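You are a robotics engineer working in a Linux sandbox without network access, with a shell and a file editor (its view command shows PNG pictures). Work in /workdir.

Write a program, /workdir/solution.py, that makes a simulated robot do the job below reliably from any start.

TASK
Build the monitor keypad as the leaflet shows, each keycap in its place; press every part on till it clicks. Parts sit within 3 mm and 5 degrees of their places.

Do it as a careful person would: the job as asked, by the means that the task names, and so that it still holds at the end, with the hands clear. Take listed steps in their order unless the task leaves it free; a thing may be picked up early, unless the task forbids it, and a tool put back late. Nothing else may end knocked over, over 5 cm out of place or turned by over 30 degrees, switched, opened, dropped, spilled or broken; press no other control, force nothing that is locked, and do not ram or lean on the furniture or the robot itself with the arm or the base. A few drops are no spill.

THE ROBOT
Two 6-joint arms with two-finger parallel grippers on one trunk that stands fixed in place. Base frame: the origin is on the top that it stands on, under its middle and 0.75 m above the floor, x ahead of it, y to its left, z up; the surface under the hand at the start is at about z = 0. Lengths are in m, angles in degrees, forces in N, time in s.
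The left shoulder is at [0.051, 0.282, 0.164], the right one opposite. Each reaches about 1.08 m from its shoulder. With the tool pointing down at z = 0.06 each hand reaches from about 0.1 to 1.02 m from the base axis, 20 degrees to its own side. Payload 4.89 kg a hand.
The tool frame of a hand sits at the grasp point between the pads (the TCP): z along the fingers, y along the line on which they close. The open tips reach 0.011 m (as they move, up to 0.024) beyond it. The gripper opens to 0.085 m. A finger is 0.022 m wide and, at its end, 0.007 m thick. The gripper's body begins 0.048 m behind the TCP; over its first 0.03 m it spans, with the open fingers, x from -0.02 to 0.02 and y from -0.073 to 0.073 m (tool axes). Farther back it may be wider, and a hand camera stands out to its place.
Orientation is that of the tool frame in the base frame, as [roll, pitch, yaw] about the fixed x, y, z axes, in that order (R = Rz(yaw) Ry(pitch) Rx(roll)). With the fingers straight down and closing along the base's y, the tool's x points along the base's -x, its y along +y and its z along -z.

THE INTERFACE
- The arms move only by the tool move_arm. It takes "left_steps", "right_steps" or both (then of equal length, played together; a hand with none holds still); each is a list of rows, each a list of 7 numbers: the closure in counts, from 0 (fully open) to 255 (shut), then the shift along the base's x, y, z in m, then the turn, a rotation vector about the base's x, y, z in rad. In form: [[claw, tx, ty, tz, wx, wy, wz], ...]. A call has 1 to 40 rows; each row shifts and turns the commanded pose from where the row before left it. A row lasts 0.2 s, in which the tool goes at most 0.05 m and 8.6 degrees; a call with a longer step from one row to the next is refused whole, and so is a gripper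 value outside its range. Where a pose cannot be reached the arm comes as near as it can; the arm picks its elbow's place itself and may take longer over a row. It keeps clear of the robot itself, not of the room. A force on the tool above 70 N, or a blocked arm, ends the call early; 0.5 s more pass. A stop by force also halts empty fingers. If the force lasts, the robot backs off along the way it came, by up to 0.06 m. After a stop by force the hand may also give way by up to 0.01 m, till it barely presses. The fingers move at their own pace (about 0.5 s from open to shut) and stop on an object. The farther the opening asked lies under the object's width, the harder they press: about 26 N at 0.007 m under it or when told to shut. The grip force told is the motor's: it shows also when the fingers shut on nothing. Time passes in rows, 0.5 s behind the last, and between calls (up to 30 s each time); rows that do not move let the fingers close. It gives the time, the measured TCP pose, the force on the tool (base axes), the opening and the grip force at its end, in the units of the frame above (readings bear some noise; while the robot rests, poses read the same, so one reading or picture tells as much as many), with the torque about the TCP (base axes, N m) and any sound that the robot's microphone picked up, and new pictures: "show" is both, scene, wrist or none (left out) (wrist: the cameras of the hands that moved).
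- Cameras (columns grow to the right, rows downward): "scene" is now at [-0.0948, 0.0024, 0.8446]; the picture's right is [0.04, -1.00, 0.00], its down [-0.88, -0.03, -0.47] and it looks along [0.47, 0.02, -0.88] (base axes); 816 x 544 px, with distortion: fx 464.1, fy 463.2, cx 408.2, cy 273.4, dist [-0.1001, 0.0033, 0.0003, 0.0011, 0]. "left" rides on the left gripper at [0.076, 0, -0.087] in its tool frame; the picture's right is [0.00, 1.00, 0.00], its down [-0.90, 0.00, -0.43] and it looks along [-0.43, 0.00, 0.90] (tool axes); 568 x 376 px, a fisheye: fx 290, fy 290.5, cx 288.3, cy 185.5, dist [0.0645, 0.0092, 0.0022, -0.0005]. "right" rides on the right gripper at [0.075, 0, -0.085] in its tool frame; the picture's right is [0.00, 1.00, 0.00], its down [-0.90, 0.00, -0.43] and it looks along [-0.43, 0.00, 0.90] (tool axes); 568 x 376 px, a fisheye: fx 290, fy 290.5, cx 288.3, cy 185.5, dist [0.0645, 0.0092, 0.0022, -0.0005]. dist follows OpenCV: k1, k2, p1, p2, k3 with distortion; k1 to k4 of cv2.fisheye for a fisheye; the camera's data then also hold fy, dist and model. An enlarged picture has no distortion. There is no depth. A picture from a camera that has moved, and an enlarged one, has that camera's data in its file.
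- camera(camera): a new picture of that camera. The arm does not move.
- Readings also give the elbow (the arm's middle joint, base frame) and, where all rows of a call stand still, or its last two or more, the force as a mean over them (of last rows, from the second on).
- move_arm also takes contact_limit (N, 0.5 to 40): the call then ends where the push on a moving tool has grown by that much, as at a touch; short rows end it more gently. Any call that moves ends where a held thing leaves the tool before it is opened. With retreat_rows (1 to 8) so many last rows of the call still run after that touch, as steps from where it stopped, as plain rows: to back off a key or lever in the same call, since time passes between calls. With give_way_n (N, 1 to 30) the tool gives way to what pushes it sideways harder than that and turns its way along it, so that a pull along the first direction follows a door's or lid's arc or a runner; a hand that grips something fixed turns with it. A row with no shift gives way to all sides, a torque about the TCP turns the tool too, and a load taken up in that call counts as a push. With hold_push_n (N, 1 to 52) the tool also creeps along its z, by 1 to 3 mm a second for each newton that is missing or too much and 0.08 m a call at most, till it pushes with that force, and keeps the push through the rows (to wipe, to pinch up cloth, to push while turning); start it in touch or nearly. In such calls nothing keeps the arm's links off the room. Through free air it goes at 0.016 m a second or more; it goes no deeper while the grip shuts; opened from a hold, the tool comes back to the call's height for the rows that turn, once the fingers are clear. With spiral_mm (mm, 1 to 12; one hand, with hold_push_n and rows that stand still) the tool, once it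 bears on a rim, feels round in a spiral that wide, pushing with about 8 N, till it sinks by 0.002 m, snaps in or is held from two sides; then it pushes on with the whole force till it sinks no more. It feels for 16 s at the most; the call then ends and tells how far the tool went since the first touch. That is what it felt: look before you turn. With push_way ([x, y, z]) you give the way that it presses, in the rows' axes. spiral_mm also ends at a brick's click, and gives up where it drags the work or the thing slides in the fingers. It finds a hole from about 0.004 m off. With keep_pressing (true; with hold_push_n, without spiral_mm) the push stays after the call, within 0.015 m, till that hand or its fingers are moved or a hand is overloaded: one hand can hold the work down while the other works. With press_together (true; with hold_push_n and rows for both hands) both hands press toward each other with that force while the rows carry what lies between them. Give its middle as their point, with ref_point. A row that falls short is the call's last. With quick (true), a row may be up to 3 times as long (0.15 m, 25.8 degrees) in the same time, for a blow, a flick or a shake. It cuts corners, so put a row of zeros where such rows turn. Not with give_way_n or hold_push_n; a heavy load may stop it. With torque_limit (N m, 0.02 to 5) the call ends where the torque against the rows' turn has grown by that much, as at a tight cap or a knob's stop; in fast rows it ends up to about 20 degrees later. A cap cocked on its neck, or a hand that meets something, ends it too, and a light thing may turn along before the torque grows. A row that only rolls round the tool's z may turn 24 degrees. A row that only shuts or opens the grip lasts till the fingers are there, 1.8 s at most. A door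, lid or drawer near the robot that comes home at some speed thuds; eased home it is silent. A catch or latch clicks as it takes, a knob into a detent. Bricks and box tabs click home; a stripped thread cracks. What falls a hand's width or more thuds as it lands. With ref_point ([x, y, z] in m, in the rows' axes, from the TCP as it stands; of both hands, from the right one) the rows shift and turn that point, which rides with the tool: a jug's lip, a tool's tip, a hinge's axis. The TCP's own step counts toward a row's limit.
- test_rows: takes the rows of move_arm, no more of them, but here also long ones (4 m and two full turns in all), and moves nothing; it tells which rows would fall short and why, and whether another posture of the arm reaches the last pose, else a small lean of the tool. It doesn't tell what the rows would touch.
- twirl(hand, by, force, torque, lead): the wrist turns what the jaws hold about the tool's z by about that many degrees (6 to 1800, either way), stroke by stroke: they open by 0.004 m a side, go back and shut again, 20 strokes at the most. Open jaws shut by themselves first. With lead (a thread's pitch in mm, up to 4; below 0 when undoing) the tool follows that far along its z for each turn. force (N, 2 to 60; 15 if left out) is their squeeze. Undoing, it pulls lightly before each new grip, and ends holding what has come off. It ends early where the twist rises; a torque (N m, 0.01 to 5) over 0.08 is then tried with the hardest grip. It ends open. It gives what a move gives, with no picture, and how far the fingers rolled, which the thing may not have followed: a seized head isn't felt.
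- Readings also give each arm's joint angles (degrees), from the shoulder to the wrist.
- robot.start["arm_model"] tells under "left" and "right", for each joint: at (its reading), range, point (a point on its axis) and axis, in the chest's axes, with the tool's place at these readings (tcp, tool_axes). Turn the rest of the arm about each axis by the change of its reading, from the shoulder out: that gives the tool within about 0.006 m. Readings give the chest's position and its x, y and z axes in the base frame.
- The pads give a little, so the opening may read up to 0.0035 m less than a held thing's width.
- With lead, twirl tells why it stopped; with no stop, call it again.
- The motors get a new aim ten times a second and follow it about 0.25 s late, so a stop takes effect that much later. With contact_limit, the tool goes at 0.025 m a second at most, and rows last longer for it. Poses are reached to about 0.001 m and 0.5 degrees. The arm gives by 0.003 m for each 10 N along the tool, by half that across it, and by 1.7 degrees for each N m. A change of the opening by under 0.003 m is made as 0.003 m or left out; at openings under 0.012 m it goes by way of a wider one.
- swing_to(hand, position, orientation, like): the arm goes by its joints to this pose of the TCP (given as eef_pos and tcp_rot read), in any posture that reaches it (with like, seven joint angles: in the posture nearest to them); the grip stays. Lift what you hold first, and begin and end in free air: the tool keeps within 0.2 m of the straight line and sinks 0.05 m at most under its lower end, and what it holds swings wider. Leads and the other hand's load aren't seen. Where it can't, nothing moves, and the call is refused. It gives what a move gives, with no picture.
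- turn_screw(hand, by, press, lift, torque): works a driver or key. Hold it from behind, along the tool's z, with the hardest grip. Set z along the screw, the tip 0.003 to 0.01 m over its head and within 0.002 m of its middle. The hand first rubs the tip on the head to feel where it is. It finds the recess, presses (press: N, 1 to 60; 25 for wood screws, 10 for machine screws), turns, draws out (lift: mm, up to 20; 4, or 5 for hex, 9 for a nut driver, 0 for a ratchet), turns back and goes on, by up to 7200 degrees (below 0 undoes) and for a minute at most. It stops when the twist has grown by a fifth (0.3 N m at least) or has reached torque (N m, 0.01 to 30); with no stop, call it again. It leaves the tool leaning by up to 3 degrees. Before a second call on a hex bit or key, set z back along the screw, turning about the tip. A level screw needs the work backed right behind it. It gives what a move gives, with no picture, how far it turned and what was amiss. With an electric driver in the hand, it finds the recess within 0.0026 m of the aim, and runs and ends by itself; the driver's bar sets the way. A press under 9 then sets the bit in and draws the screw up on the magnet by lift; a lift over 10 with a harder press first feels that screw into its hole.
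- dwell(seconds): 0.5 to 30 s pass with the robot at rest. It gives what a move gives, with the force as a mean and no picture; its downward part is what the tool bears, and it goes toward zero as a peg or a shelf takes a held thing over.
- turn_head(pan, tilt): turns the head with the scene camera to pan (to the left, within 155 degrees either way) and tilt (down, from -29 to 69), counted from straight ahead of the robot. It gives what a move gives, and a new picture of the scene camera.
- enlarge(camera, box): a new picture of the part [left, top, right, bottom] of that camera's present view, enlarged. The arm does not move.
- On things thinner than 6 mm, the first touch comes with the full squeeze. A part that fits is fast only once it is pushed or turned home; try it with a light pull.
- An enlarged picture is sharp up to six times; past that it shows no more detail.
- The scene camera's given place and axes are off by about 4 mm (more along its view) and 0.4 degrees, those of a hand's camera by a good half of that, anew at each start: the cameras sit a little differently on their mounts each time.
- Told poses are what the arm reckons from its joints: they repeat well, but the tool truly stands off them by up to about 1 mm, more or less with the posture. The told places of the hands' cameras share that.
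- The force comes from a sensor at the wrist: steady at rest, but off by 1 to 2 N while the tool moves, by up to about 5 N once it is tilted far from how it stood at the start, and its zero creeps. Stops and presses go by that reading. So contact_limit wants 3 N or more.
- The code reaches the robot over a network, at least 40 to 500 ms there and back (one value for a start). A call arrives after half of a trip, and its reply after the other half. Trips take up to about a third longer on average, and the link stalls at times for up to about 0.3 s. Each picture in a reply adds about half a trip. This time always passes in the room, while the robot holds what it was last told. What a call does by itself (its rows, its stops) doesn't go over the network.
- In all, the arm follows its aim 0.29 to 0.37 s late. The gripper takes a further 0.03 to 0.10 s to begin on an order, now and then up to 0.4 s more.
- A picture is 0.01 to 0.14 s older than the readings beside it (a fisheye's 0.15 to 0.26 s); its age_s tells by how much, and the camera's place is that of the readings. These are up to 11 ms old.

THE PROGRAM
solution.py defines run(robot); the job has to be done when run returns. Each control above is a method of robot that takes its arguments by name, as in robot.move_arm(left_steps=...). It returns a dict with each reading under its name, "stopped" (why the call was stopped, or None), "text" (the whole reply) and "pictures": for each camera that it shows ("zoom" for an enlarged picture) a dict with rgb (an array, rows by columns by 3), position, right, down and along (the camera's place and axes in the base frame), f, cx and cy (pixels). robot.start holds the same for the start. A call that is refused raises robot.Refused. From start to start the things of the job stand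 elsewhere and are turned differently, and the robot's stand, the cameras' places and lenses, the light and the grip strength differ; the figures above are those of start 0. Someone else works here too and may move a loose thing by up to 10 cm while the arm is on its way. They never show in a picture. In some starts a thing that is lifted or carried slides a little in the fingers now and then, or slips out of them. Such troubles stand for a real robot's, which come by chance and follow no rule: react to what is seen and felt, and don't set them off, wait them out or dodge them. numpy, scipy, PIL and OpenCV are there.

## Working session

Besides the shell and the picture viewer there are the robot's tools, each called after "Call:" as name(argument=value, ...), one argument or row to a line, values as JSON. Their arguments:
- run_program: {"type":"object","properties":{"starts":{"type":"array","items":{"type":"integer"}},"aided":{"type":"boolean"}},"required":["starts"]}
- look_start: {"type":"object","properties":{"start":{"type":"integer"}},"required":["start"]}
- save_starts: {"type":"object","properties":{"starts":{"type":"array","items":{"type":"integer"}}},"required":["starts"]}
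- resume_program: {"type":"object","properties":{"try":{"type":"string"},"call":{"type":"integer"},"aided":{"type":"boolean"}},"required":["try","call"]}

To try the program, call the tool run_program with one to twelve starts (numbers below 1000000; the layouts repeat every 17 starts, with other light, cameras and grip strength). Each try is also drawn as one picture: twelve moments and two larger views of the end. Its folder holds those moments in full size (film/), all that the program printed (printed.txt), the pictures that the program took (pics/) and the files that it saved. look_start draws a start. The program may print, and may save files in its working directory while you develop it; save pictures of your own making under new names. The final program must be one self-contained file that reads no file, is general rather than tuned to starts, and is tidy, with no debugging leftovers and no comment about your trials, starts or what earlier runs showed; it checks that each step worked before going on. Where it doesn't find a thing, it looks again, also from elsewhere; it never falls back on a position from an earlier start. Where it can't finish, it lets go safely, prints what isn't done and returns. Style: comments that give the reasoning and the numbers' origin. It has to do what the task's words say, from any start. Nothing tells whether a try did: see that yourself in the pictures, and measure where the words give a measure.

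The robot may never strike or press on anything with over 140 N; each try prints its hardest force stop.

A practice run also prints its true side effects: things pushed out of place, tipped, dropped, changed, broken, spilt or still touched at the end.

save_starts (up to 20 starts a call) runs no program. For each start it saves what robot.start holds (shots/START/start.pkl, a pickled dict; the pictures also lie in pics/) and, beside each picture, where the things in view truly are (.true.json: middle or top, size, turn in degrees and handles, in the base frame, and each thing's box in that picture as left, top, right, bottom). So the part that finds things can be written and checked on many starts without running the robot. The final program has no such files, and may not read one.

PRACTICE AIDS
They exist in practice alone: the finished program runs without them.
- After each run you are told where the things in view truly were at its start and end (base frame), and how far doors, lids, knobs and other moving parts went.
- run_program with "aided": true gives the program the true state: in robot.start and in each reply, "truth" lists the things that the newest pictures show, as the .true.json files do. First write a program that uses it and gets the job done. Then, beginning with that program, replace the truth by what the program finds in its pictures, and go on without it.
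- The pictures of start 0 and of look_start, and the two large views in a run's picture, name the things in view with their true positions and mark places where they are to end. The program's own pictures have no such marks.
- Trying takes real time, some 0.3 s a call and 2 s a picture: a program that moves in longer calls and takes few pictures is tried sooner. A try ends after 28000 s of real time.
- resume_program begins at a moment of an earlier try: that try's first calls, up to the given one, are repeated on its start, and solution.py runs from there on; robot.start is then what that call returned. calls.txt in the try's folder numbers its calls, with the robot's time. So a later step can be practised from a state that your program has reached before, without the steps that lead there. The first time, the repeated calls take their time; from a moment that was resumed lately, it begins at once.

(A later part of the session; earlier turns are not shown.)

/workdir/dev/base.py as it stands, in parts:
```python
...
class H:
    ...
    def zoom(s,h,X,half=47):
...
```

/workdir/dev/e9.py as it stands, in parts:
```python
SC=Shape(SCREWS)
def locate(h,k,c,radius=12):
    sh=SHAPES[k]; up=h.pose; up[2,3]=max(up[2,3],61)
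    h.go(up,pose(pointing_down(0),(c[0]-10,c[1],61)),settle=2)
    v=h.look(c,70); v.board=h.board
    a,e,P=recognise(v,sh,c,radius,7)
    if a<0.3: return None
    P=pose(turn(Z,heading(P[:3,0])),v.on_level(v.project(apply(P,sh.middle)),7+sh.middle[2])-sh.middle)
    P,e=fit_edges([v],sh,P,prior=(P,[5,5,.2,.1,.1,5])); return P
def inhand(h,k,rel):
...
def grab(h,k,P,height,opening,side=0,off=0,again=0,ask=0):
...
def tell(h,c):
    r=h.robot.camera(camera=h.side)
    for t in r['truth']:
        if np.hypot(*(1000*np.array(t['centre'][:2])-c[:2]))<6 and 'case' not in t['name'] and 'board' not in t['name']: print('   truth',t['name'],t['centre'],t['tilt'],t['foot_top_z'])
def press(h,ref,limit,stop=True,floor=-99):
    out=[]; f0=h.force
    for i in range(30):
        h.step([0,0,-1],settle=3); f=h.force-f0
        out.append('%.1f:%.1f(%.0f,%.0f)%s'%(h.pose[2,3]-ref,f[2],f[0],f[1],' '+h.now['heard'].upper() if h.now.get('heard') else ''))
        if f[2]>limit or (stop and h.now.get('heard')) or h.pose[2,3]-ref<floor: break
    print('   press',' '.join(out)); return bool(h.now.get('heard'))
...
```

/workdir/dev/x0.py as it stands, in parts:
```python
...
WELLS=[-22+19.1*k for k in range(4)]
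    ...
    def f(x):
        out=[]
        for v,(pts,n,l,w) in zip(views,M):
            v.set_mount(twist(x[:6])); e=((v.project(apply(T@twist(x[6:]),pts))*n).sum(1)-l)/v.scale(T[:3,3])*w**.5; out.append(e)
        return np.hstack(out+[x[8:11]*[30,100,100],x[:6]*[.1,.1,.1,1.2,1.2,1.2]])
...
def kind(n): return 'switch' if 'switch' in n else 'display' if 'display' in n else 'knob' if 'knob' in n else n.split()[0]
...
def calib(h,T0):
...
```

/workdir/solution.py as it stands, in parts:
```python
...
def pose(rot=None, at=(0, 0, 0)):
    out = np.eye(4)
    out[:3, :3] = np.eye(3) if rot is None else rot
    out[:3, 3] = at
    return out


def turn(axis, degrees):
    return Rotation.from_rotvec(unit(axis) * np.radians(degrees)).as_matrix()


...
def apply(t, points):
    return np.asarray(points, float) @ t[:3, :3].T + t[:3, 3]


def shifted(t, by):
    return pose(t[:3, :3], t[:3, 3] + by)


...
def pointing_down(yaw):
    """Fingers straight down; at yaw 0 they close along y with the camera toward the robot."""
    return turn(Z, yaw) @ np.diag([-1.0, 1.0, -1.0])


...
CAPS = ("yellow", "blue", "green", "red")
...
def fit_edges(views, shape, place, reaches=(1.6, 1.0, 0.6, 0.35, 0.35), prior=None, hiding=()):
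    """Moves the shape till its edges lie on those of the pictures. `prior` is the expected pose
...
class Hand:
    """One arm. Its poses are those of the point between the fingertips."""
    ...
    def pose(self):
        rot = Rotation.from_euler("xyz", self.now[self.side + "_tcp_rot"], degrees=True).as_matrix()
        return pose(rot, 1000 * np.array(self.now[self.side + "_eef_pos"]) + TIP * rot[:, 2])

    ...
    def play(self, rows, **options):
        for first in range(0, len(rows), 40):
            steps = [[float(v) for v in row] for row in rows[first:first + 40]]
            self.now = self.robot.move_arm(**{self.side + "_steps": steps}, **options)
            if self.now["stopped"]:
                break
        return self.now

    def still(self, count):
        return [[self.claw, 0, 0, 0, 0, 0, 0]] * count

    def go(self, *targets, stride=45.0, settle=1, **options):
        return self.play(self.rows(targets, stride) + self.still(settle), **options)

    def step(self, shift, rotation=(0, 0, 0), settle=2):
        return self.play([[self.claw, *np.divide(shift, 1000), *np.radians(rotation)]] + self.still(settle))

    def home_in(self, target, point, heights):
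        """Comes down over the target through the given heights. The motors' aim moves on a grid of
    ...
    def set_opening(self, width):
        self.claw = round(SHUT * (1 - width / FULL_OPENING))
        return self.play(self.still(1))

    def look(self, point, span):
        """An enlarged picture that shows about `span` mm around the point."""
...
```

```bash
cd /workdir && cat runs/012_start19/printed.txt; echo; cat runs/012_start2/printed.txt; wc -l runs/012_start*/calls.txt; tail -30 runs/012_start19/calls.txt
```

```text
left [ 0.2  -0.18  0.5  -0.01 -0.15 -0.03  0.39 -0.61 -0.    0.   -0.   -0.25] 0.05946219038797171
rot steps [[0.5, 0.1, -0.0], [0.5, 0.1, -0.0], [0.5, 0.1, -0.0], [1.0, 0.2, 0.0], [1.0, 0.2, 0.0], [0.9, 0.7, 0.0], [1.4, 0.8, 0.0], [1.4, 0.8, 0.0]]
switch h 6.5 open 24 ask 0 -> z 13.9 f 0.1 y err 0.14 w [0.]
switch h 6.5 open 24 ask 0 -> z 13.0 f 0.0 y err -0.13 w [15.6]
   in hand [0.18 0.   6.09] [ 0.34 -0.01  5.73] 0.74 rot(tool) [0.16 0.24 0.  ] w 15.6
   case moved [-0.05  0.03  0.01] 1.00
   miss [-0.07 -0.19  2.38] lean [ 0.2  -0.04 -0.2 ]
   press 7.1:1.2(0,1) 6.7:1.8(0,1) 6.1:2.7(-0,1) 5.5:4.0(-1,1) 5.3:5.4(-1,1) 5.2:7.5(-2,2) 4.8:10.1(-3,2) 3.7:10.5(-3,2) 3.2:12.4(-3,3) 3.2:13.1(-3,3) 2.8:14.9(-1,4) 0.9:14.0(-2,4) SNAP
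   truth black key switch [0.378, 0.016, 0.028] 1 [0.02, 0.036]
switch h 6.5 open 24 ask 0 -> z 13.5 f 0.4 y err 0.34 w [15.6]
   in hand [0.09 0.   6.5 ] [0.76 0.44 5.41] 0.74 rot(tool) [-0.59  1.23  0.78] w 15.6
   case moved [ 0.31 -0.67  0.01] 1.00
   miss [0.01 0.39 2.28] lean [-0.2  -0.51  0.1 ]
   press 7.4:1.8(-0,-1) 6.6:2.4(-0,-2) 5.8:4.0(-1,-1) 5.4:5.3(-2,-1)
   truth black key switch [0.378, -0.003, 0.033] 2 [0.024, 0.041]
   press 5.5:1.8(-0,1) 5.3:3.7(-0,0) 4.6:5.6(1,-0) 4.6:5.8(1,-0) 3.9:7.5(1,-0) 3.5:9.3(1,-0) 3.3:9.9(0,-0) 3.0:12.1(0,0) 2.7:14.3(-0,0) 2.5:14.6(0,-1) 2.4:17.7(-1,2) 2.3:20.3(-2,2) 2.0:22.7(-2,3)
   truth black key switch [0.379, -0.004, 0.03] 9 [0.02, 0.039]
switch h 6.5 open 24 ask 0 -> z 13.8 f 0.0 y err 0.36 w [15.6]
   in hand [-0.45  0.    6.77] [-0.13  0.26  5.65] 0.78 rot(tool) [-0.57  1.17  0.64] w 15.6
   case moved [-0.22  0.08  0.01] 1.00
   miss [0.51 0.08 2.13] lean [-0.4  -0.33  0.  ]
   press 7.1:1.5(-1,-1) 6.0:3.3(-1,-0) 5.5:5.0(-1,-0) 5.6:6.1(-1,0) 5.3:7.7(-2,0) 4.9:9.7(-1,-2) 4.8:10.6(-2,1) 3.9:11.8(-3,1) 3.8:12.9(-2,-2) 3.1:15.0(-3,-1) 0.9:13.6(-3,1) SNAP
   truth black key switch [0.379, -0.021, 0.028] 0 [0.02, 0.036]
display h 7 open 24 ask 0 -> z 13.8 f -0.2 y err -0.28 w [16.1]
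   in hand [0.07 0.   6.77] [ 0.1  -0.04  6.14] 0.66 rot(tool) [ 0.49 -0.21 -0.32] w 16.1
   case moved [0.31 0.36 0.01] 1.00
   miss [-0.17 -0.11  1.64] lean [-0.6  -0.42  0.4 ]
   press 6.5:1.3(-0,0) 5.8:2.9(-0,0) 5.0:4.6(-0,0) 4.7:5.9(-1,0) 4.7:7.9(-1,1) 4.6:8.8(-1,1) 4.6:11.5(-2,2) 4.5:14.4(-2,2) 4.5:16.9(-3,3) 4.4:19.4(-4,3) 0.3:9.6(-1,-1) SNAP
   truth blue display module [0.379, 0.051, 0.027] 2 [0.019, 0.035]
right [-0.43  0.99 -5.4  -0.1   0.14  0.03  0.11  0.88 -0.    0.    0.   -0.07] 0.13132704861852398
yellow h 0 open 22 ask 0 -> z 7.5 f 0.0 y err -0.02 w [17.9]
   in hand [0.01 0.   0.3 ] [ 0.8  -0.05 -0.66] 0.74 rot(tool) [0.43 2.64 0.08] w 17.9
yellow h 0 open 30 ask 0 -> z 6.6 f 0.6 y err -0.20 w [18.4]
   in hand [-0.36  0.    0.39] [-0.14 -0.15 -1.5 ] 0.72 rot(tool) [8.25 1.88 0.07] w 18.4
yellow h 1 open 22 ask 0 -> z 8.3 f 0.2 y err -0.07 w [17.9]
   in hand [-0.1   0.    1.29] [0.46 0.04 1.25] 0.74 rot(tool) [-0.41  2.22  0.39] w 17.9
yellow h 1 open 30 ask 0 -> z 8.0 f 0.2 y err -0.14 w [18.4]
   in hand [0.3  0.   0.89] [ 0.4  -0.05 -0.83] 0.72 rot(tool) [ 5.29  1.96 -0.12] w 18.4
yellow h 0 open 22 ask 17 -> z 7.3 f 1.8 y err -0.22 w [18.4]
   in hand [0.02 0.   0.4 ] [-0.03  0.04 -1.17] 0.68 rot(tool) [ 4.41  2.   -0.2 ] w 18.4
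yellow h 1 open 22 ask 17 -> z 7.6 f 0.3 y err -0.02 w [17.9]
   in hand [0.06 0.   0.6 ] [ 0.33  0.23 -0.5 ] 0.72 rot(tool) [ 1.1   1.63 -0.74] w 17.9
yellow h 0 open 23 ask 19 -> z 7.2 f 0.9 y err -0.25 w [17.9]
   in hand [0.26 0.   0.29] [ 0.4  -0.01 -0.03] 0.71 rot(tool) [-0.59  2.58  0.36] w 17.9
yellow h 0.5 open 24 ask 0 -> z 7.5 f 0.2 y err -0.22 w [17.9]
   in hand [1.98 0.   0.49] [ 2.28  0.08 -0.8 ] 0.70 rot(tool) [ 2.86  2.75 -0.49] w 17.9
   case moved [ 0.1   0.03 -0.01] 1.00
   miss [ 0.35 -0.14  1.76] lean [ 0.5   0.37 -0.1 ]
   press 4.2:-0.1(0,0) 3.3:0.2(0,0) 2.1:0.1(0,0) 1.6:0.9(-0,-0) 1.4:3.0(-0,-0) 1.2:5.2(-0,0) 1.2:5.0(-0,0) 0.8:7.3(-0,-0) 0.7:9.9(1,-0) 0.1:11.2(-2,-1) -0.2:11.7(0,-1) -0.8:13.4(-1,-2) -1.4:13.7(0,-2) -2.4:13.1(0,-2) -4.3:13.7(-3,-2) SNAP
   truth black key switch [0.379, 0.017, 0.024] 1 [0.016, 0.032]
   truth yellow keycap [0.379, 0.017, 0.033] 1 [0.028, 0.038]
blue h 0.5 open 24 ask 0 -> z 7.7 f 0.0 y err -0.04 w [17.9]
   in hand [2.24 0.   0.59] [ 2.75  0.16 -0.93] 0.69 rot(tool) [ 2.5   1.18 -0.5 ] w 17.9
   case moved [ 0.15 -0.02 -0.  ] 1.00
   miss [0.22 0.18 2.86] lean [ 1.8  -0.79  0.29]
   press 6.6:1.9(-0,-1) 4.3:-0.6(1,-0) 4.2:1.6(0,-0) 4.1:4.2(-0,-1)
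   truth black key switch [0.379, -0.002, 0.031] 2 [0.022, 0.039]
   truth blue keycap [0.379, -0.002, 0.041] 2 [0.036, 0.046]
   press 5.1:-0.1(0,0) 4.3:0.1(0,0) 3.9:3.0(-0,-0) 3.8:5.2(-1,-1) 3.3:7.6(-1,-1) 3.1:9.8(-1,-1) 3.1:9.8(-1,-1) 2.9:12.5(0,-1) 1.9:12.4(-0,0) SNAP
   truth black key switch [0.379, -0.002, 0.03] 2 [0.022, 0.039]
   truth blue keycap [0.379, -0.002, 0.039] 2 [0.034, 0.045]
green h 0.5 open 24 ask 0 -> z 6.8 f 0.0 y err 0.02 w [17.9]
   in hand [-2.04  0.   -0.17] [-1.67  0.26 -1.05] 0.68 rot(tool) [ 1.25  2.6  -0.14] w 17.9
   case moved [-0.27 -0.08 -0.01] 1.00
   miss [-0.04 -0.1   1.68] lean [ 0.1  -1.15  0.2 ]
   press 4.6:0.2(0,-0) 3.4:0.0(0,-0) 2.6:0.2(0,-0) 2.4:3.0(-0,-0) 2.3:5.7(-1,-1) 2.2:8.3(-2,-2) 2.2:8.1(-1,-1) 1.3:10.2(-2,-2) 0.6:11.2(-2,-1) 0.2:12.5(-2,-2) 0.1:13.7(-2,-2) -1.7:12.8(-3,-3) SNAP
   truth black key switch [0.379, -0.021, 0.026] 1 [0.017, 0.034]
   truth green keycap [0.379, -0.021, 0.035] 1 [0.03, 0.04]
knob h 3 open 24 ask 0 -> z 9.9 f 0.0 y err 0.07 w [19.6]
   in hand [-2.09  0.    2.87] [-2.13  0.14  2.84] 0.60 rot(tool) [ 0.08 -1.36 -0.44] w 19.6
   case moved [-0.03  0.33  0.01] 1.00
   miss [-0.07  0.15  2.24] lean [1.4  0.13 0.  ]
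   press 11.3:0.1(0,-0) 10.3:0.0(0,0) 9.4:0.1(0,0) 8.6:1.4(0,1) 8.2:3.1(0,0) 6.2:0.0(-0,0) 4.9:0.1(0,0) 3.9:0.3(0,0) 2.8:0.2(0,0) 1.6:0.3(-0,0) 1.1:2.0(0,1) 1.1:3.2(0,0) 1.3:5.7(-0,0) 1.1:8.3(-1,-0) 1.0:11.1(-2,-1) 0.9:13.7(-3,-1) -0.3:13.4(-1,-1) SNAP
   truth black volume knob [0.379, -0.068, 0.035] 0 [0.027, 0.043]

left [-2.02  0.11  3.22 -0.18  0.14  0.08 -0.23 -0.66 -0.   -0.    0.   -0.18] 0.1396452995113775
rot steps [[0.0, 0.0, 0.0], [0.0, 0.0, 0.0], [0.5, 0.4, 0.0], [0.5, 0.4, 0.0], [0.5, 0.4, 0.0], [1.0, 0.3, 0.0], [1.1, 0.9, 0.0], [1.1, 0.8, 0.0]]
switch h 6.5 open 24 ask 0 -> z 13.2 f 0.4 y err 0.17 w [15.7]
   in hand [0.23 0.   6.2 ] [ 0.63 -0.07  5.04] 0.69 rot(tool) [-0.1   0.41  0.16] w 15.7
   case moved [-0.29  0.26 -0.  ] 1.00
   miss [0.26 0.34 2.17] lean [-0.4  0.6 -0.1]
   press 7.2:1.4(-0,0) 6.5:2.5(-1,0) 5.6:3.8(-1,0) 5.4:5.1(-1,1) 5.1:7.3(-2,1) 4.9:8.0(-2,1) 4.1:9.1(-2,2) 3.8:9.8(-2,2) 3.5:12.0(-3,2) 3.0:14.4(-3,3) 1.2:11.6(-3,2) SNAP
   truth black key switch [0.378, 0.017, 0.028] 1 [0.02, 0.037]
switch h 6.5 open 24 ask 0 -> z 13.5 f 0.2 y err -0.32 w [15.7]
   in hand [0.28 0.   6.49] [ 0.41 -0.08  5.93] 0.78 rot(tool) [0.03 0.66 0.12] w 15.7
   case moved [-0.04 -0.28 -0.  ] 1.00
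   miss [-0.24  0.25  1.67] lean [-0.1  -1.17  0.  ]
   press 6.5:1.6(-0,-0) 5.9:3.5(-1,0) 5.5:4.9(-1,0)
   truth black key switch [0.377, -0.002, 0.033] 1 [0.024, 0.041]
   press 5.2:0.8(0,0) 4.9:2.7(0,0) 4.6:4.4(1,-0) 4.2:7.2(1,-1) 3.5:6.8(1,-1) 2.8:9.1(1,-1) 2.6:10.1(1,0) 2.3:11.9(2,-1) 2.0:12.5(1,-2) 1.8:14.8(1,-1) -1.1:11.8(-2,2) SNAP
   truth black key switch [0.378, -0.002, 0.027] 3 [0.019, 0.036]
switch h 6.5 open 24 ask 0 -> z 13.6 f 0.7 y err -0.33 w [15.7]
   in hand [0.16 0.   6.59] [ 0.38 -0.32  6.04] 0.79 rot(tool) [-0.47  0.6  -0.12] w 15.7
   case moved [ 0.23 -0.36  0.  ] 1.00
   miss [-0.07 -0.23  1.97] lean [0.   0.46 0.  ]
   press 6.7:1.2(-1,-0) 6.2:2.0(-1,-0) 5.4:3.7(-1,-0) 5.1:5.0(-1,-0) 5.0:5.2(-2,-3) 4.9:7.4(-2,0) 4.5:10.0(-2,1) 3.3:11.2(-2,2) 3.0:12.4(-3,-1) 2.9:13.1(-3,2) 2.5:14.5(-4,-0) 0.2:12.1(-4,2) SNAP
   truth black key switch [0.378, -0.021, 0.028] 1 [0.02, 0.036]
switch h 6.5 open 24 ask 0 -> z 13.0 f 0.2 y err 0.10 w [15.7]
   in hand [0.01 0.   6.  ] [-0.06 -0.12  4.86] 0.80 rot(tool) [-0.63 -0.44 -0.54] w 15.7
   case moved [ 0.57  0.56 -0.  ] 1.00
   miss [ 0.13 -0.15  2.15] lean [0.4  0.02 0.1 ]
   press 6.8:0.8(-0,1) 6.3:2.2(-1,2) 5.5:3.3(-1,2) 5.2:4.5(-1,2) 5.0:6.8(-1,3) 4.6:9.3(-2,3) 4.0:9.0(-2,3) 3.5:11.8(-2,4) 3.3:12.6(-2,4) 3.0:14.6(-3,4) 2.8:15.3(-3,4) 1.3:13.5(-3,2) SNAP
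   truth black key switch [0.378, -0.04, 0.028] 0 [0.02, 0.037]
display h 7 open 24 ask 0 -> z 13.7 f 0.3 y err 0.20 w [16.]
   in hand [-0.18  0.    6.87] [-0.06 -0.27  6.43] 0.64 rot(tool) [ 0.16 -0.16 -0.09] w 16.0
   case moved [-0.31  0.18  0.  ] 1.00
   miss [0.16 0.29 2.48] lean [-0.5   0.66 -0.  ]
   press 7.2:0.9(-1,0) 6.5:1.9(-0,0) 6.2:2.6(-0,0) 5.7:4.0(-0,0) 5.4:5.3(-1,1) 4.8:7.3(-1,1) 3.9:8.8(-1,1) 3.4:9.4(-2,-2) 3.2:10.5(-2,1) 2.8:12.5(-2,1) 2.8:12.7(-2,-2) 0.3:10.5(-1,-2) SNAP
   truth blue display module [0.379, 0.052, 0.027] 1 [0.019, 0.035]
right [-0.3  -0.1  -0.95  0.19 -0.04 -0.02 -0.5   0.75 -0.   -0.   -0.   -0.57] 0.17283796315721206
yellow h 0 open 22 ask 0 -> z 7.0 f 2.8 y err -0.14 w [17.9]
   in hand [0.13 0.   0.09] [ 1.05 -0.07 -0.35] 0.65 rot(tool) [-0.19  3.21 -0.26] w 17.9
yellow h 0 open 30 ask 0 -> z 7.1 f 0.9 y err -0.31 w [17.9]
   in hand [0.21 0.   0.68] [ 0.23 -0.45 -0.87] 0.63 rot(tool) [6.58 2.52 0.54] w 17.9
yellow h 1 open 22 ask 0 -> z 7.7 f 0.8 y err 0.16 w [18.5]
   in hand [0.1  0.   0.69] [ 0.19 -0.06 -0.61] 0.73 rot(tool) [-6.16  2.    0.64] w 18.5
yellow h 1 open 30 ask 0 -> z 7.9 f 0.1 y err -0.16 w [18.5]
   in hand [0.16 0.   0.8 ] [-0.12 -0.16 -0.88] 0.64 rot(tool) [-6.39  2.3   0.19] w 18.5
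yellow h 0 open 22 ask 17 -> z 7.3 f 1.3 y err 0.05 w [17.9]
   in hand [0.38 0.   0.69] [ 0.82 -0.19 -0.32] 0.57 rot(tool) [-0.93  2.78  0.26] w 17.9
yellow h 1 open 22 ask 17 -> z 7.7 f 0.2 y err -0.17 w [17.9]
   in hand [-0.18  0.    0.69] [ 0.67 -0.05 -0.21] 0.69 rot(tool) [-1.75  2.82 -0.09] w 17.9
yellow h 0 open 23 ask 19 -> z 7.3 f 0.9 y err 0.10 w [17.9]
   in hand [-0.06  0.    0.49] [-0.46 -0.02 -0.  ] 0.70 rot(tool) [-5.92  1.99  0.43] w 17.9
yellow h 0.5 open 24 ask 0 -> z 7.9 f 2.0 y err 0.16 w [18.5]
   in hand [1.87 0.   0.93] [ 2.27 -0.13 -0.73] 0.70 rot(tool) [-8.27  1.81  0.88] w 18.5
   case moved [-0.39 -0.05  0.01] 1.00
   miss [ 0.15 -0.04  2.32] lean [-0.4   0.63  0.1 ]
   press 4.9:0.0(0,0) 4.1:-0.6(0,0) 3.0:-0.4(-0,-1) 2.1:0.0(-0,-1) 1.9:2.2(-1,-1) 1.7:4.2(-1,-1) 1.6:6.4(-1,-1) 1.4:9.2(0,-2) 1.2:9.4(-2,-0) 0.4:10.9(-3,-0) 0.3:11.7(-1,-3) -0.6:12.9(-0,-3) -1.9:12.1(-0,-0) -2.7:12.6(-1,-3)
   truth black key switch [0.378, 0.018, 0.024] 4 [0.016, 0.033]
   truth yellow keycap [0.379, 0.018, 0.035] 4 [0.029, 0.04]
   press 3.9:0.1(-0,-0) 3.1:0.1(-0,-0) 2.0:0.0(-1,-1) 1.1:0.0(-1,-0) 0.2:-0.2(-1,0) -1.0:0.1(-0,0) -1.8:0.7(-0,-1) -2.1:2.6(-0,-1) -2.3:4.8(-0,-1) -2.4:7.6(-1,-2) -2.4:7.6(-1,-2) -2.5:10.3(-2,-3) -2.8:12.4(-3,-3) -3.2:14.8(-3,-3) -3.3:15.7(-5,-3) -3.5:18.0(-4,-4) -4.4:18.4(-3,-4) SNAP
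   truth black key switch [0.379, 0.018, 0.024] 1 [0.015, 0.032]
   truth yellow keycap [0.379, 0.018, 0.033] 1 [0.028, 0.038]
blue h 0.5 open 24 ask 0 -> z 7.3 f 0.6 y err -0.09 w [17.9]
   in hand [1.94 0.   0.32] [ 1.4  -0.06  0.29] 0.65 rot(tool) [-5.02 -0.02  0.73] w 17.9
   case moved [-0.2  -0.18  0.01] 1.00
   miss [-0.   -0.07  1.37] lean [1.2  0.9  0.21]
   press 4.3:-0.7(0,-0) 3.1:0.1(0,0) 2.1:0.2(1,0) 1.0:0.3(1,-1) 1.0:3.2(0,-4) 1.0:5.2(2,-5)
   truth black key switch [0.379, -0.001, 0.027] 2 [0.019, 0.036]
   truth blue keycap [0.379, -0.001, 0.038] 2 [0.032, 0.043]
   press 3.7:-0.9(1,-0) 3.1:-0.9(-0,-0) 1.7:-0.6(0,-1) 1.1:-0.4(0,-1) 0.9:1.5(0,-1) 0.7:4.2(-0,-1) 0.2:6.9(-1,-2) 0.1:9.3(-2,-2) 0.1:9.5(-1,-3) -0.2:11.4(-2,-3) -0.8:12.3(-1,-3) -2.1:11.8(-1,-3) -2.8:12.3(-2,-3) -4.1:12.0(-3,-3) SNAP
   truth black key switch [0.379, -0.001, 0.024] 2 [0.016, 0.032]
   truth blue keycap [0.379, -0.001, 0.033] 2 [0.028, 0.038]
green h 0.5 open 24 ask 0 -> z 7.1 f 0.5 y err -0.20 w [18.5]
   in hand [-1.86  0.    0.17] [-2.72  0.05 -0.33] 0.67 rot(tool) [-8.46  1.33  0.52] w 18.5
   case moved [1.16 0.74 0.  ] 1.00
   miss [0.25 0.05 2.17] lean [-1.4   0.56  0.29]
   press 4.9:0.3(-0,-0) 3.9:0.2(0,-0) 2.8:0.5(0,1) 1.7:-0.1(1,1) 1.3:0.8(1,0) 1.2:2.5(1,0) 1.1:5.2(0,-1) -0.4:4.3(0,2) -0.5:7.0(-0,-0) -0.5:7.1(0,0) -0.7:8.8(1,1) -1.2:10.3(-0,1) -1.8:11.0(0,1) -2.9:11.6(-1,0)
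   truth black key switch [0.379, -0.021, 0.025] 1 [0.017, 0.033]
   truth green keycap [0.378, -0.021, 0.035] 1 [0.03, 0.04]
   press 3.5:0.4(0,0) 2.6:-0.1(1,0) 1.5:0.1(0,0) 0.4:0.1(0,1) 0.4:-0.1(0,1) -1.4:1.0(0,1) -1.5:2.6(0,0) -1.6:5.1(-0,-0) -1.7:7.6(-0,-0) -1.6:7.5(0,0) -1.7:9.1(1,1) -2.2:11.2(0,0) -3.0:12.4(0,0) -3.3:13.3(-0,0) -4.1:14.0(-0,-0) SNAP
   truth black key switch [0.379, -0.02, 0.024] 1 [0.016, 0.032]
   truth green keycap [0.379, -0.02, 0.033] 1 [0.028, 0.038]
red h 0.5 open 24 ask 0 -> z 7.4 f 1.9 y err 0.05 w [17.9]
   in hand [-1.93  0.    0.71] [-1.48  0.03 -0.18] 0.61 rot(tool) [-1.    3.11 -0.55] w 17.9
   case moved [0.18 0.07 0.01] 1.00
   miss [ 0.18 -0.18  1.85] lean [-0.9   0.38  0.2 ]
   press 4.7:0.9(-0,-1) 4.0:1.9(0,-0) 4.0:3.7(-0,-1) 3.9:6.3(-1,-1)
   truth black key switch [0.379, -0.039, 0.028] 1 [0.02, 0.037]
   truth red keycap [0.379, -0.039, 0.039] 1 [0.034, 0.044]
   press 4.0:0.8(-0,0) 2.8:1.1(-0,0) 2.2:2.0(-1,-1) 2.0:3.6(-1,-1) 1.9:5.9(-2,-1) 1.7:8.2(-2,-2) 1.7:8.6(-2,-2) 1.3:10.4(-1,-2) 0.7:11.5(-1,-2) 0.2:12.9(-1,-3) -0.2:15.2(-2,-4) -1.3:13.9(-1,-3) -2.2:13.8(-1,-3) -2.8:14.7(-1,-3) -4.2:15.5(-2,-4) SNAP
   truth black key switch [0.379, -0.039, 0.024] 1 [0.015, 0.032]
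   truth red keycap [0.379, -0.039, 0.033] 1 [0.028, 0.038]
knob h 3 open 24 ask 0 -> z 10.2 f 0.6 y err -0.06 w [19.6]
   in hand [-1.99  0.    3.32] [-1.97 -0.54  2.66] 0.62 rot(tool) [-0.14  0.34  0.23] w 19.6
   case moved [0.28 0.04 0.01] 1.00
   miss [0.06 0.1  1.96] lean [-1.6   0.45 -0.41]
   press 11.4:-0.3(0,0) 10.3:-0.1(0,-0) 9.0:-0.7(0,-0) 8.5:-0.1(0,0) 8.0:-0.3(0,-0) 7.0:0.7(0,-0) 6.1:0.9(0,-1) 5.1:0.6(-0,-0) 3.9:0.6(0,-0) 3.1:0.2(0,-0) 2.3:1.1(0,-0) 2.1:5.5(-1,-1) 2.1:5.6(-1,-1) 1.9:8.5(-1,-1) 1.5:10.9(-2,-2) 1.4:13.8(-3,-2) 0.5:13.3(-0,-2) SNAP
   truth black volume knob [0.379, -0.067, 0.035] 0 [0.027, 0.043]
  420 runs/012_start19/calls.txt
  546 runs/012_start2/calls.txt
  966 total
391 525.8 s move_arm
392 529.4 s move_arm
393 529.5 s enlarge
394 529.7 s enlarge
395 530.8 s move_arm
396 532.1 s move_arm
397 533.3 s move_arm
398 534.6 s move_arm
399 536.1 s move_arm
400 537.5 s move_arm
401 539.0 s move_arm
402 540.5 s move_arm
403 542.0 s move_arm
404 543.4 s move_arm
405 544.9 s move_arm
406 546.4 s move_arm
407 547.8 s move_arm
408 549.3 s move_arm
409 550.8 s move_arm
410 552.2 s move_arm
411 553.7 s move_arm
412 555.2 s move_arm
413 556.6 s move_arm
414 558.1 s move_arm
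415 559.6 s move_arm
416 560.9 s move_arm
417 561.9 s move_arm
418 563.2 s move_arm
419 563.2 s camera
420 563.4 s enlarge
```

```bash
cd /workdir && ls runs/002_start0 runs/002_start0/pics runs/004_start0/pics pics | head -120; cat dev/e1.py
```

```text
pics:

runs/002_start0:
calls.txt
film
film.png
pics
printed.txt
solution.py

runs/002_start0/pics:
000_left.json
000_left.png
000_right.json
000_right.png
000_scene.json
000_scene.png
001_zoom.json
001_zoom.png
002_zoom.json
002_zoom.png
003_zoom.json
003_zoom.png
004_zoom.json
004_zoom.png
005_zoom.json
005_zoom.png
006_zoom.json
006_zoom.png
007_zoom.json
007_zoom.png
008_zoom.json
008_zoom.png

runs/004_start0/pics:
000_left.json
000_left.png
000_right.json
000_right.png
000_scene.json
000_scene.png
020_left.json
020_left.png
020_scene.json
020_scene.png
021_zoom.json
021_zoom.png
022_zoom.json
022_zoom.png
023_zoom.json
023_zoom.png
024_left.json
024_left.png
024_scene.json
024_scene.png
026_left.json
026_left.png
027_zoom.json
027_zoom.png
031_left.json
031_left.png
032_zoom.json
032_zoom.png
036_left.json
036_left.png
037_zoom.json
037_zoom.png
041_left.json
041_left.png
042_zoom.json
042_zoom.png
048_right.json
048_right.png
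049_zoom.json
049_zoom.png
053_right.json
053_right.png
054_zoom.json
054_zoom.png
058_right.json
058_right.png
059_zoom.json
059_zoom.png
063_right.json
063_right.png
064_zoom.json
064_zoom.png
def run(robot):
    h=H(robot); 
    case=np.array(truth(robot,'case')[0]['centre'])
    h.goto('left',[0.4,0.25,0.3]); h.st('left')
    h.goto('right',[0.4,-0.25,0.3]); h.st('right')
    print(h.last['text'])
    for g in (0,50,100,150,170,180,190,200,210,220,230,255,0):
        h.jaw('left',g); h.st('left',g)
    h.goto('right',[0.3,-0.35,0.2])
    h.goto('left',[case[0]+0.02,case[1],0.10],down(0),show='both'); h.st('left'); print(h.last['text'])
    print({k:v for k,v in h.last['pictures']['left'].items() if k!='rgb'})
    for dy in (0.055,0,-0.06):
        r=h.zoom('left',case+[0,dy,0],half=70)
    print(r['text']); print({k:v for k,v in r['pictures']['zoom'].items() if k!='rgb'})
    h.goto('left',[case[0],case[1],0.10],down(-90),show='both'); h.st('left');print(h.last['text'])
    for key,hand in (('switch','left'),('display','left'),('yellow key','right'),('knob','right')):
        t=truth(robot,key); t=t[2] if len(t)>1 else t[0]
        c=np.array(t['centre'])
        if hand=='right' and key!='knob':
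            h.goto('left',[0.3,0.3,0.2],down(0))
        yaw=(t['yaw']+45)%90-45
        for y in (yaw,yaw-90 if hand=='left' else yaw+90):
            h.goto(hand,c+[0,0,0.09],down(y)); h.goto(hand,c+[0,0,0.03],down(y),show='wrist'); h.st(hand,key)
            h.zoom(hand,c)
            h.goto(hand,c+[0,0,0.09])
```

```bash
cd /workdir && python3 -c "
from PIL import Image
import glob
fs=sorted(glob.glob('runs/002_start0/pics/*zoom.png'))
ims=[Image.open(f) for f in fs]
print([i.size for i in ims])
W=Image.new('RGB',(4*408,2*272))
for k,i in enumerate(ims): W.paste(i.resize((408,272)),((k%4)*408,(k//4)*272))
W.save('/tmp/a.png')
"
```

```text
[(816, 542), (816, 542), (816, 542), (816, 542), (816, 542), (816, 542), (816, 542), (816, 542)]
```

View /tmp/a.png

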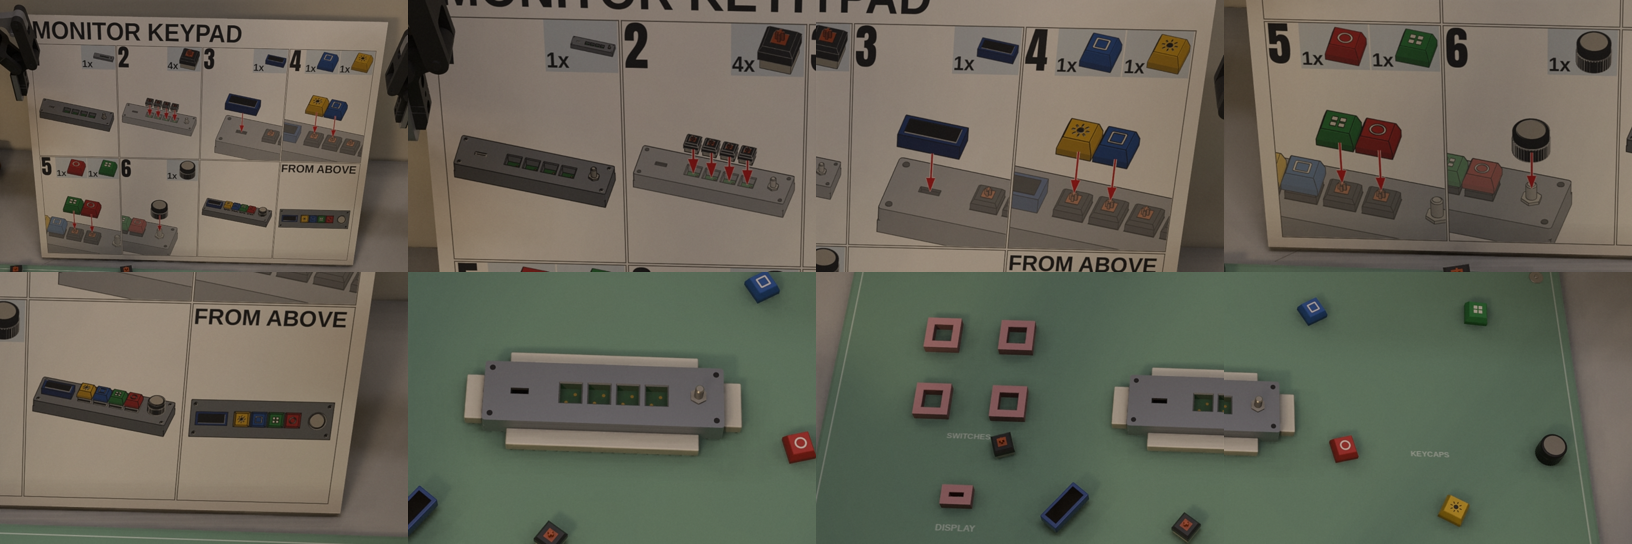

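```bash
cd /workdir && python3 -c "
from PIL import Image
a=Image.open('runs/002_start0/pics/003_zoom.png').crop((300,280,816,542)).resize((1548,786),Image.LANCZOS)
a.save('/tmp/a.png')
"
```

```text
(no output)
```

View /tmp/a.png

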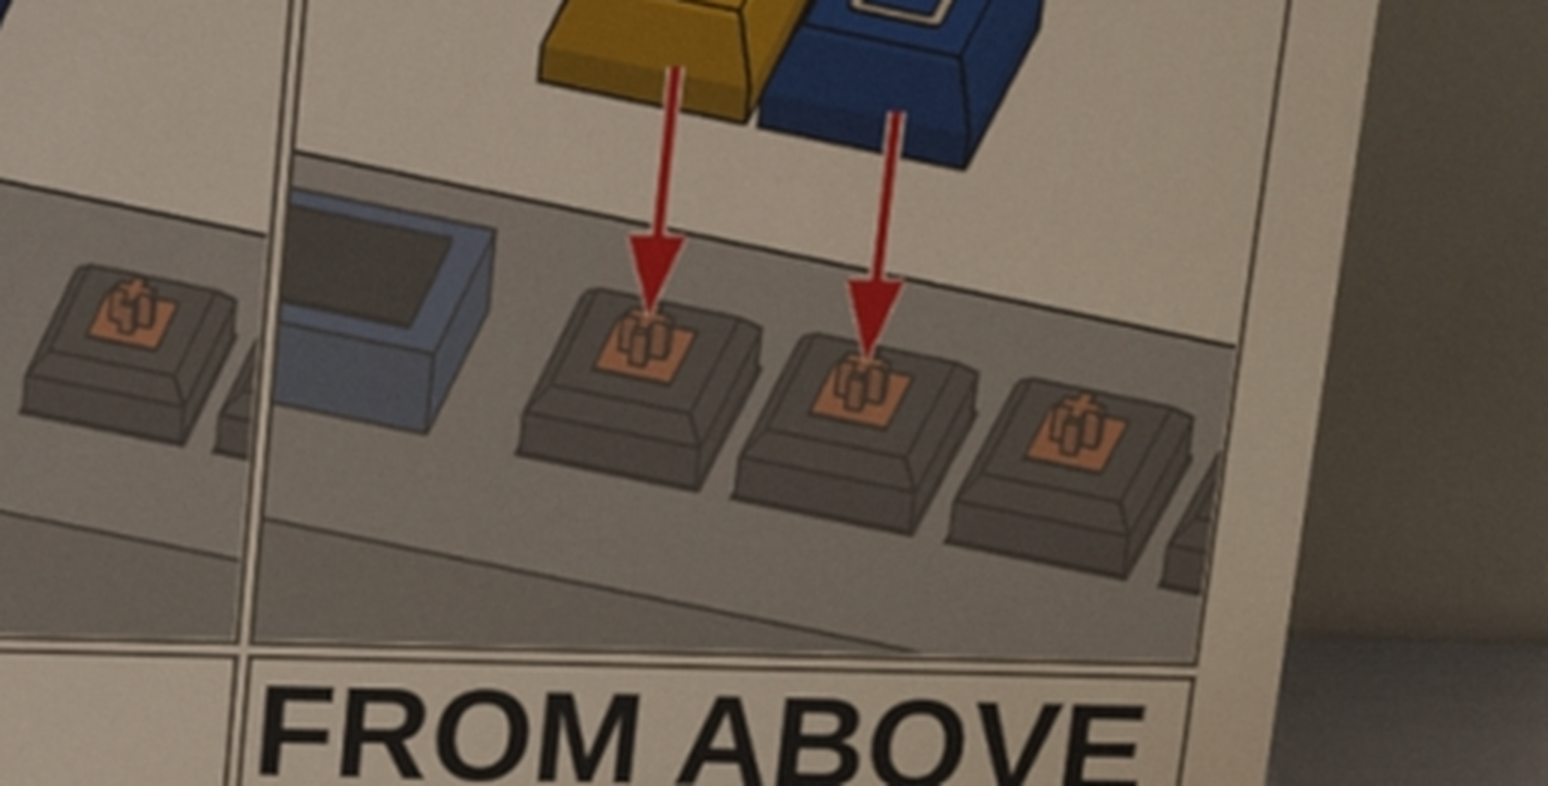

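```bash
cd /workdir && grep -n -v move_arm runs/012_start2/calls.txt | sed -n 1,60p | tr '\n' ';'; echo; head -3 runs/012_start2/calls.txt; python3 - <<'E'
import json
for t in json.load(open('shots/2/pics/000_scene.true.json')) if True else []:
    print(t if isinstance(t,str) else (t['name'],t.get('centre'),t.get('size')))
E
```

```text
5:5 10.8 s enlarge;7:7 15.0 s enlarge;9:9 19.1 s enlarge;19:19 35.8 s enlarge;28:28 51.3 s enlarge;29:29 51.8 s enlarge;49:49 82.6 s camera;50:50 83.1 s enlarge;52:52 87.4 s enlarge;61:61 103.4 s enlarge;62:62 103.9 s enlarge;73:73 119.6 s camera;91:91 147.2 s camera;92:92 147.6 s enlarge;94:94 151.9 s enlarge;103:103 167.2 s enlarge;104:104 167.8 s enlarge;125:125 200.2 s camera;126:126 200.6 s enlarge;128:128 205.0 s enlarge;137:137 220.4 s enlarge;138:138 221.1 s enlarge;159:159 253.5 s camera;160:160 254.0 s enlarge;162:162 258.4 s enlarge;171:171 276.7 s enlarge;172:172 277.3 s enlarge;192:192 308.3 s camera;193:193 308.7 s enlarge;197:197 319.5 s enlarge;199:199 323.6 s enlarge;201:201 327.8 s enlarge;203:203 332.5 s enlarge;211:211 345.1 s enlarge;216:216 352.2 s enlarge;224:224 364.1 s enlarge;229:229 371.4 s enlarge;237:237 383.4 s enlarge;242:242 391.3 s enlarge;250:250 403.3 s enlarge;255:255 410.6 s enlarge;264:264 424.0 s enlarge;269:269 431.3 s enlarge;278:278 445.2 s enlarge;283:283 452.8 s enlarge;292:292 466.0 s enlarge;297:297 473.3 s enlarge;306:306 488.8 s enlarge;307:307 489.3 s enlarge;330:330 525.2 s camera;354:354 563.1 s camera;355:355 563.5 s enlarge;357:357 567.9 s enlarge;366:366 584.2 s enlarge;367:367 584.8 s enlarge;381:381 605.5 s camera;402:402 638.1 s camera;403:403 638.6 s enlarge;405:405 642.9 s enlarge;414:414 660.7 s enlarge;
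1 2.4 s move_arm
2 4.7 s move_arm
3 6.8 s move_arm
time_s
things
```

```bash
cd /workdir && sed '/^def run(robot)/,$d' dev/e9.py > dev/x1.py && cat >> dev/x1.py <<'E'
def resume(robot):
    s=robot.start; s.setdefault('pictures',{})
    s['pictures']=dict(s['pictures'] or {})
    for side in('left','right'): s['pictures'][side]=robot.camera(camera=side)['pictures'][side]
    s['truth']=robot.camera(camera='scene')['truth']
    H={k:Hand(robot,k) for k in('left','right')}
    cs=[t['centre'] for t in s['truth'] if 'case' in t['name']][0]
    return H,pose(turn(Z,-90),(cs[0]*1000,cs[1]*1000,25))
def hover(h,k,rel,x,z0,seat,side):
    R=pointing_down(-90*side)
    def aim(rel,z,R=R): return pose(R,apply(h.case,[x,0,z0])-R@rel[:3,3]+[0,0,z])
    h.go(aim(rel,35),aim(rel,10),settle=2); rel=inhand(h,k,rel)
    v=h.look(apply(h.case,[-75*side,0,0]),70); T,s=fit_edges([v],SC,h.case,(2.5,1.6,1,.6,.4,.4),prior=(h.case,[3,3,.2,.05,.05,.5])); h.case=T
    up=R@rel[:3,2]; roll=np.degrees(np.arcsin(up@R[:,1])); R2=turn(R[:,0],-roll)@R
    if abs((R2@rel[:3,2])@R[:,1])>0.01: R2=turn(R[:,0],roll)@R
    G=aim(rel,0,R2); h.go(shifted(G,8*Z)); h.home_in(G,rel[:3,3],(6,4,2))
    return aim(rel,seat-z0,R2)[2,3]
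def pull(h,ref,limit,top):
    out=[]
    for i in range(30):
        h.step([0,0,1],settle=3); f=h.force
        out.append('%.1f:%.1f(%.0f,%.0f)%s'%(h.pose[2,3]-ref,f[2],f[0],f[1],' '+h.now['heard'].upper() if h.now.get('heard') else ''))
        if -f[2]>limit or h.pose[2,3]-ref>top: break
    print('   pull',' '.join(out))
def say(h,ref,tag=''): print('   ',tag,'%.1f'%(h.pose[2,3]-ref),h.force,h.now.get('heard'),h.now['stopped'],'w %.1f'%h.width)
E
cat > dev/e10.py <<'E'
def run(robot):
    H,T0=resume(robot)
    def where(k): return [1000*np.array(t['centre']) for t in robot.start['truth'] if kind(t['name'])==k and 'cloth' not in t['name']]
    h=H['right']; h.case=calib(h,T0)
    for n,k in enumerate(CAPS):
        side=1 if n<2 else -1; x=WELLS[n]
        P=locate(h,k,where(k)[0])
        if P is None: continue
        rel,G=grab(h,k,P,0.5,22,off=-2*side)
        if h.width<10: continue
        ref=hover(h,k,rel,x,10.5,6.7,side); S=apply(h.case,[x,0,0])
        press(h,ref,2.5); tell(h,S)
        if n==0:
            press(h,ref,24,floor=-6); tell(h,S); pull(h,ref,22,0.5); tell(h,S); h.step([0,0,-3]); say(h,ref)
        if n==1:
            h.play([[h.claw,0,0,-.009,0,0,0],[h.claw,0,0,0,0,0,0],[h.claw,0,0,.007,0,0,0]]+h.still(2)); say(h,ref,'fast'); tell(h,S)
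        if n==2:
            for i in range(3): h.step([0,0,-1])
            for i in range(3): h.now=robot.dwell(seconds=5); say(h,ref,'dwell')
            h.step([0,0,-1])
            for i in range(3): h.now=robot.dwell(seconds=5); say(h,ref,'dwell')
            tell(h,S); press(h,ref,24,floor=-6); tell(h,S); pull(h,ref,22,4); tell(h,S)
        if n==3:
            for d in (6,7,8,9,10):
                h.play([[h.claw,0,0,-d/1000,0,0,0],[h.claw,0,0,d/1000,0,0,0]]+h.still(2)); say(h,ref,'tap %d'%d); tell(h,S)
                if h.now.get('heard'): break
        h.set_opening(25); h.go(shifted(h.pose,18*Z),settle=2); tell(h,S)
E
cat src/*.py dev/x0.py dev/x1.py dev/e10.py > solution.py
```

```text
(no output)
```

Call:
resume_program(
  try="012_start2",
  call=194,
  aided=true,
)

```text
start 2: the program crashed; ended at 315 s after 3 calls; force stops 0; side effects: none; picture: runs/013_start2/film.png
truly, at the start (base frame, m): black key switch middle [0.53, 0.251, 0.015], turned -11.0 degrees; black key switch middle [0.45, 0.052, 0.015], turned -171.0 degrees; black key switch middle [0.229, 0.175, 0.015], turned 8.0 degrees; black key switch middle [0.469, 0.111, 0.015], turned 2.0 degrees; yellow keycap middle [0.292, -0.229, 0.012], turned -17.0 degrees; blue keycap middle [0.458, 0.013, 0.012], turned 19.0 degrees; green keycap middle [0.512, -0.263, 0.012], turned -42.0 degrees; red keycap middle [0.425, -0.096, 0.012], turned -48.0 degrees; blue display module middle [0.234, -0.13, 0.015], turned -133.0 degrees; black volume knob middle [0.332, -0.308, 0.015], turned 137.0 degrees; leaflet middle [0.646, -0.005, 0.133], turned -90.0 degrees; feet carton middle [0.688, -0.435, 0.025], turned -83.0 degrees; ribbons carton middle [0.668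, -0.555, 0.025], turned -88.0 degrees; grey keypad case middle [0.378, -0.005, 0.022], turned -90.0 degrees; green kit board middle [0.378, -0.005, 0.008], turned -90.0 degrees; bezel clips carton middle [0.688, 0.345, 0.021], turned -96.0 degrees
truly, at the end (base frame, m): black key switch middle [0.379, 0.018, 0.028], turned -90.0 degrees; black key switch middle [0.379, -0.001, 0.027], turned 90.0 degrees; black key switch middle [0.379, -0.02, 0.028], turned 90.0 degrees; black key switch middle [0.379, -0.04, 0.028], turned 90.0 degrees; yellow keycap middle [0.292, -0.229, 0.012], turned -17.0 degrees; blue keycap middle [0.458, 0.013, 0.012], turned 19.0 degrees; green keycap middle [0.512, -0.263, 0.012], turned -42.0 degrees; red keycap middle [0.425, -0.096, 0.012], turned -48.0 degrees; blue display module middle [0.379, 0.052, 0.027], turned 90.0 degrees; black volume knob middle [0.332, -0.308, 0.015], turned 137.0 degrees; yellow cloth middle [0.404, 0.422, 0.022], its own corners [[0.294, 0.391, 0.001], [0.417, 0.385, 0.001], [0.448, 0.503, 0.001], [0.375, 0.368, 0.022]], 18% lying open; bezel clips carton middle [0.688, 0.345, 0.021], turned -96.0 degrees; feet carton middle [0.688, -0.435, 0.025], turned -83.0 degrees; hinges carton middle [0.678, 0.465, 0.026], turned -93.0 degrees; ribbons carton middle [0.668, -0.555, 0.025], turned -88.0 degrees
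Traceback (most recent call last):
  File "solution.py", line 714, in run
    H,T0=resume(robot)
         ~~~~~~^^^^^^^
  File "solution.py", line 694, in resume
    cs=[t['centre'] for t in s['truth'] if 'case' in t['name']][0]
       ~~~~~~~~~~~~~~~~~~~~~~~~~~~~~~~~~~~~~~~~~~~~~~~~~~~~~~~~^^^
IndexError: list index out of range
```

```bash
cd /workdir && python3 - <<'E'
s=open('dev/x1.py').read()
s=s.replace("cs=[t['centre'] for t in s['truth'] if 'case' in t['name']][0]","L=[t for t in s['truth'] if 'leaflet' in t['name']][0]['centre']; cs=[L[0]-0.268,L[1]]")
open('dev/x1.py','w').write(s)
E
cat src/*.py dev/x0.py dev/x1.py dev/e10.py > solution.py
```

```text
(no output)
```

Call:
resume_program(
  try="012_start2",
  call=194,
  aided=true,
)

```text
start 2: the program crashed; ended at 315 s after 3 calls; force stops 0; side effects: none; picture: runs/014_start2/film.png
truly, at the start (base frame, m): black key switch middle [0.53, 0.251, 0.015], turned -11.0 degrees; black key switch middle [0.45, 0.052, 0.015], turned -171.0 degrees; black key switch middle [0.229, 0.175, 0.015], turned 8.0 degrees; black key switch middle [0.469, 0.111, 0.015], turned 2.0 degrees; yellow keycap middle [0.292, -0.229, 0.012], turned -17.0 degrees; blue keycap middle [0.458, 0.013, 0.012], turned 19.0 degrees; green keycap middle [0.512, -0.263, 0.012], turned -42.0 degrees; red keycap middle [0.425, -0.096, 0.012], turned -48.0 degrees; blue display module middle [0.234, -0.13, 0.015], turned -133.0 degrees; black volume knob middle [0.332, -0.308, 0.015], turned 137.0 degrees; leaflet middle [0.646, -0.005, 0.133], turned -90.0 degrees; feet carton middle [0.688, -0.435, 0.025], turned -83.0 degrees; ribbons carton middle [0.668, -0.555, 0.025], turned -88.0 degrees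; grey keypad case middle [0.378, -0.005, 0.022], turned -90.0 degrees; green kit board middle [0.378, -0.005, 0.008], turned -90.0 degrees; bezel clips carton middle [0.688, 0.345, 0.021], turned -96.0 degrees
truly, at the end (base frame, m): black key switch middle [0.379, 0.018, 0.028], turned -90.0 degrees; black key switch middle [0.379, -0.001, 0.027], turned 90.0 degrees; black key switch middle [0.379, -0.02, 0.028], turned 90.0 degrees; black key switch middle [0.379, -0.04, 0.028], turned 90.0 degrees; yellow keycap middle [0.292, -0.229, 0.012], turned -17.0 degrees; blue keycap middle [0.458, 0.013, 0.012], turned 19.0 degrees; green keycap middle [0.512, -0.263, 0.012], turned -42.0 degrees; red keycap middle [0.425, -0.096, 0.012], turned -48.0 degrees; blue display module middle [0.379, 0.052, 0.027], turned 90.0 degrees; black volume knob middle [0.332, -0.308, 0.015], turned 137.0 degrees; yellow cloth middle [0.404, 0.422, 0.022], its own corners [[0.294, 0.391, 0.001], [0.417, 0.385, 0.001], [0.448, 0.503, 0.001], [0.375, 0.368, 0.022]], 18% lying open; bezel clips carton middle [0.688, 0.345, 0.021], turned -96.0 degrees; feet carton middle [0.688, -0.435, 0.025], turned -83.0 degrees; hinges carton middle [0.678, 0.465, 0.026], turned -93.0 degrees; ribbons carton middle [0.668, -0.555, 0.025], turned -88.0 degrees
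Traceback (most recent call last):
  File "solution.py", line 714, in run
    H,T0=resume(robot)
         ~~~~~~^^^^^^^
  File "solution.py", line 694, in resume
    L=[t for t in s['truth'] if 'leaflet' in t['name']][0]['centre']; cs=[L[0]-0.268,L[1]]
      ~~~~~~~~~~~~~~~~~~~~~~~~~~~~~~~~~~~~~~~~~~~~~~~~~^^^
IndexError: list index out of range
```

```bash
cd /workdir && python3 - <<'E'
s=open('dev/x1.py').read()
s=s.replace("L=[t for t in s['truth'] if 'leaflet' in t['name']][0]['centre']; cs=[L[0]-0.268,L[1]]","print([(t['name'],t['centre']) for t in s['truth']]); cs=CS")
open('dev/x1.py','w').write(s)
s=open('dev/e10.py').read()
s="CS=(0.378,-0.005)\nAT=dict(yellow=(292,-229,12),blue=(458,13,12),green=(512,-263,12),red=(425,-96,12),knob=(332,-308,15))\n"+s.replace("where(k)[0]","np.array(AT[k],float)")
open('dev/e10.py','w').write(s)
E
cat src/*.py dev/x0.py dev/x1.py dev/e10.py > solution.py
```

```text
(no output)
```

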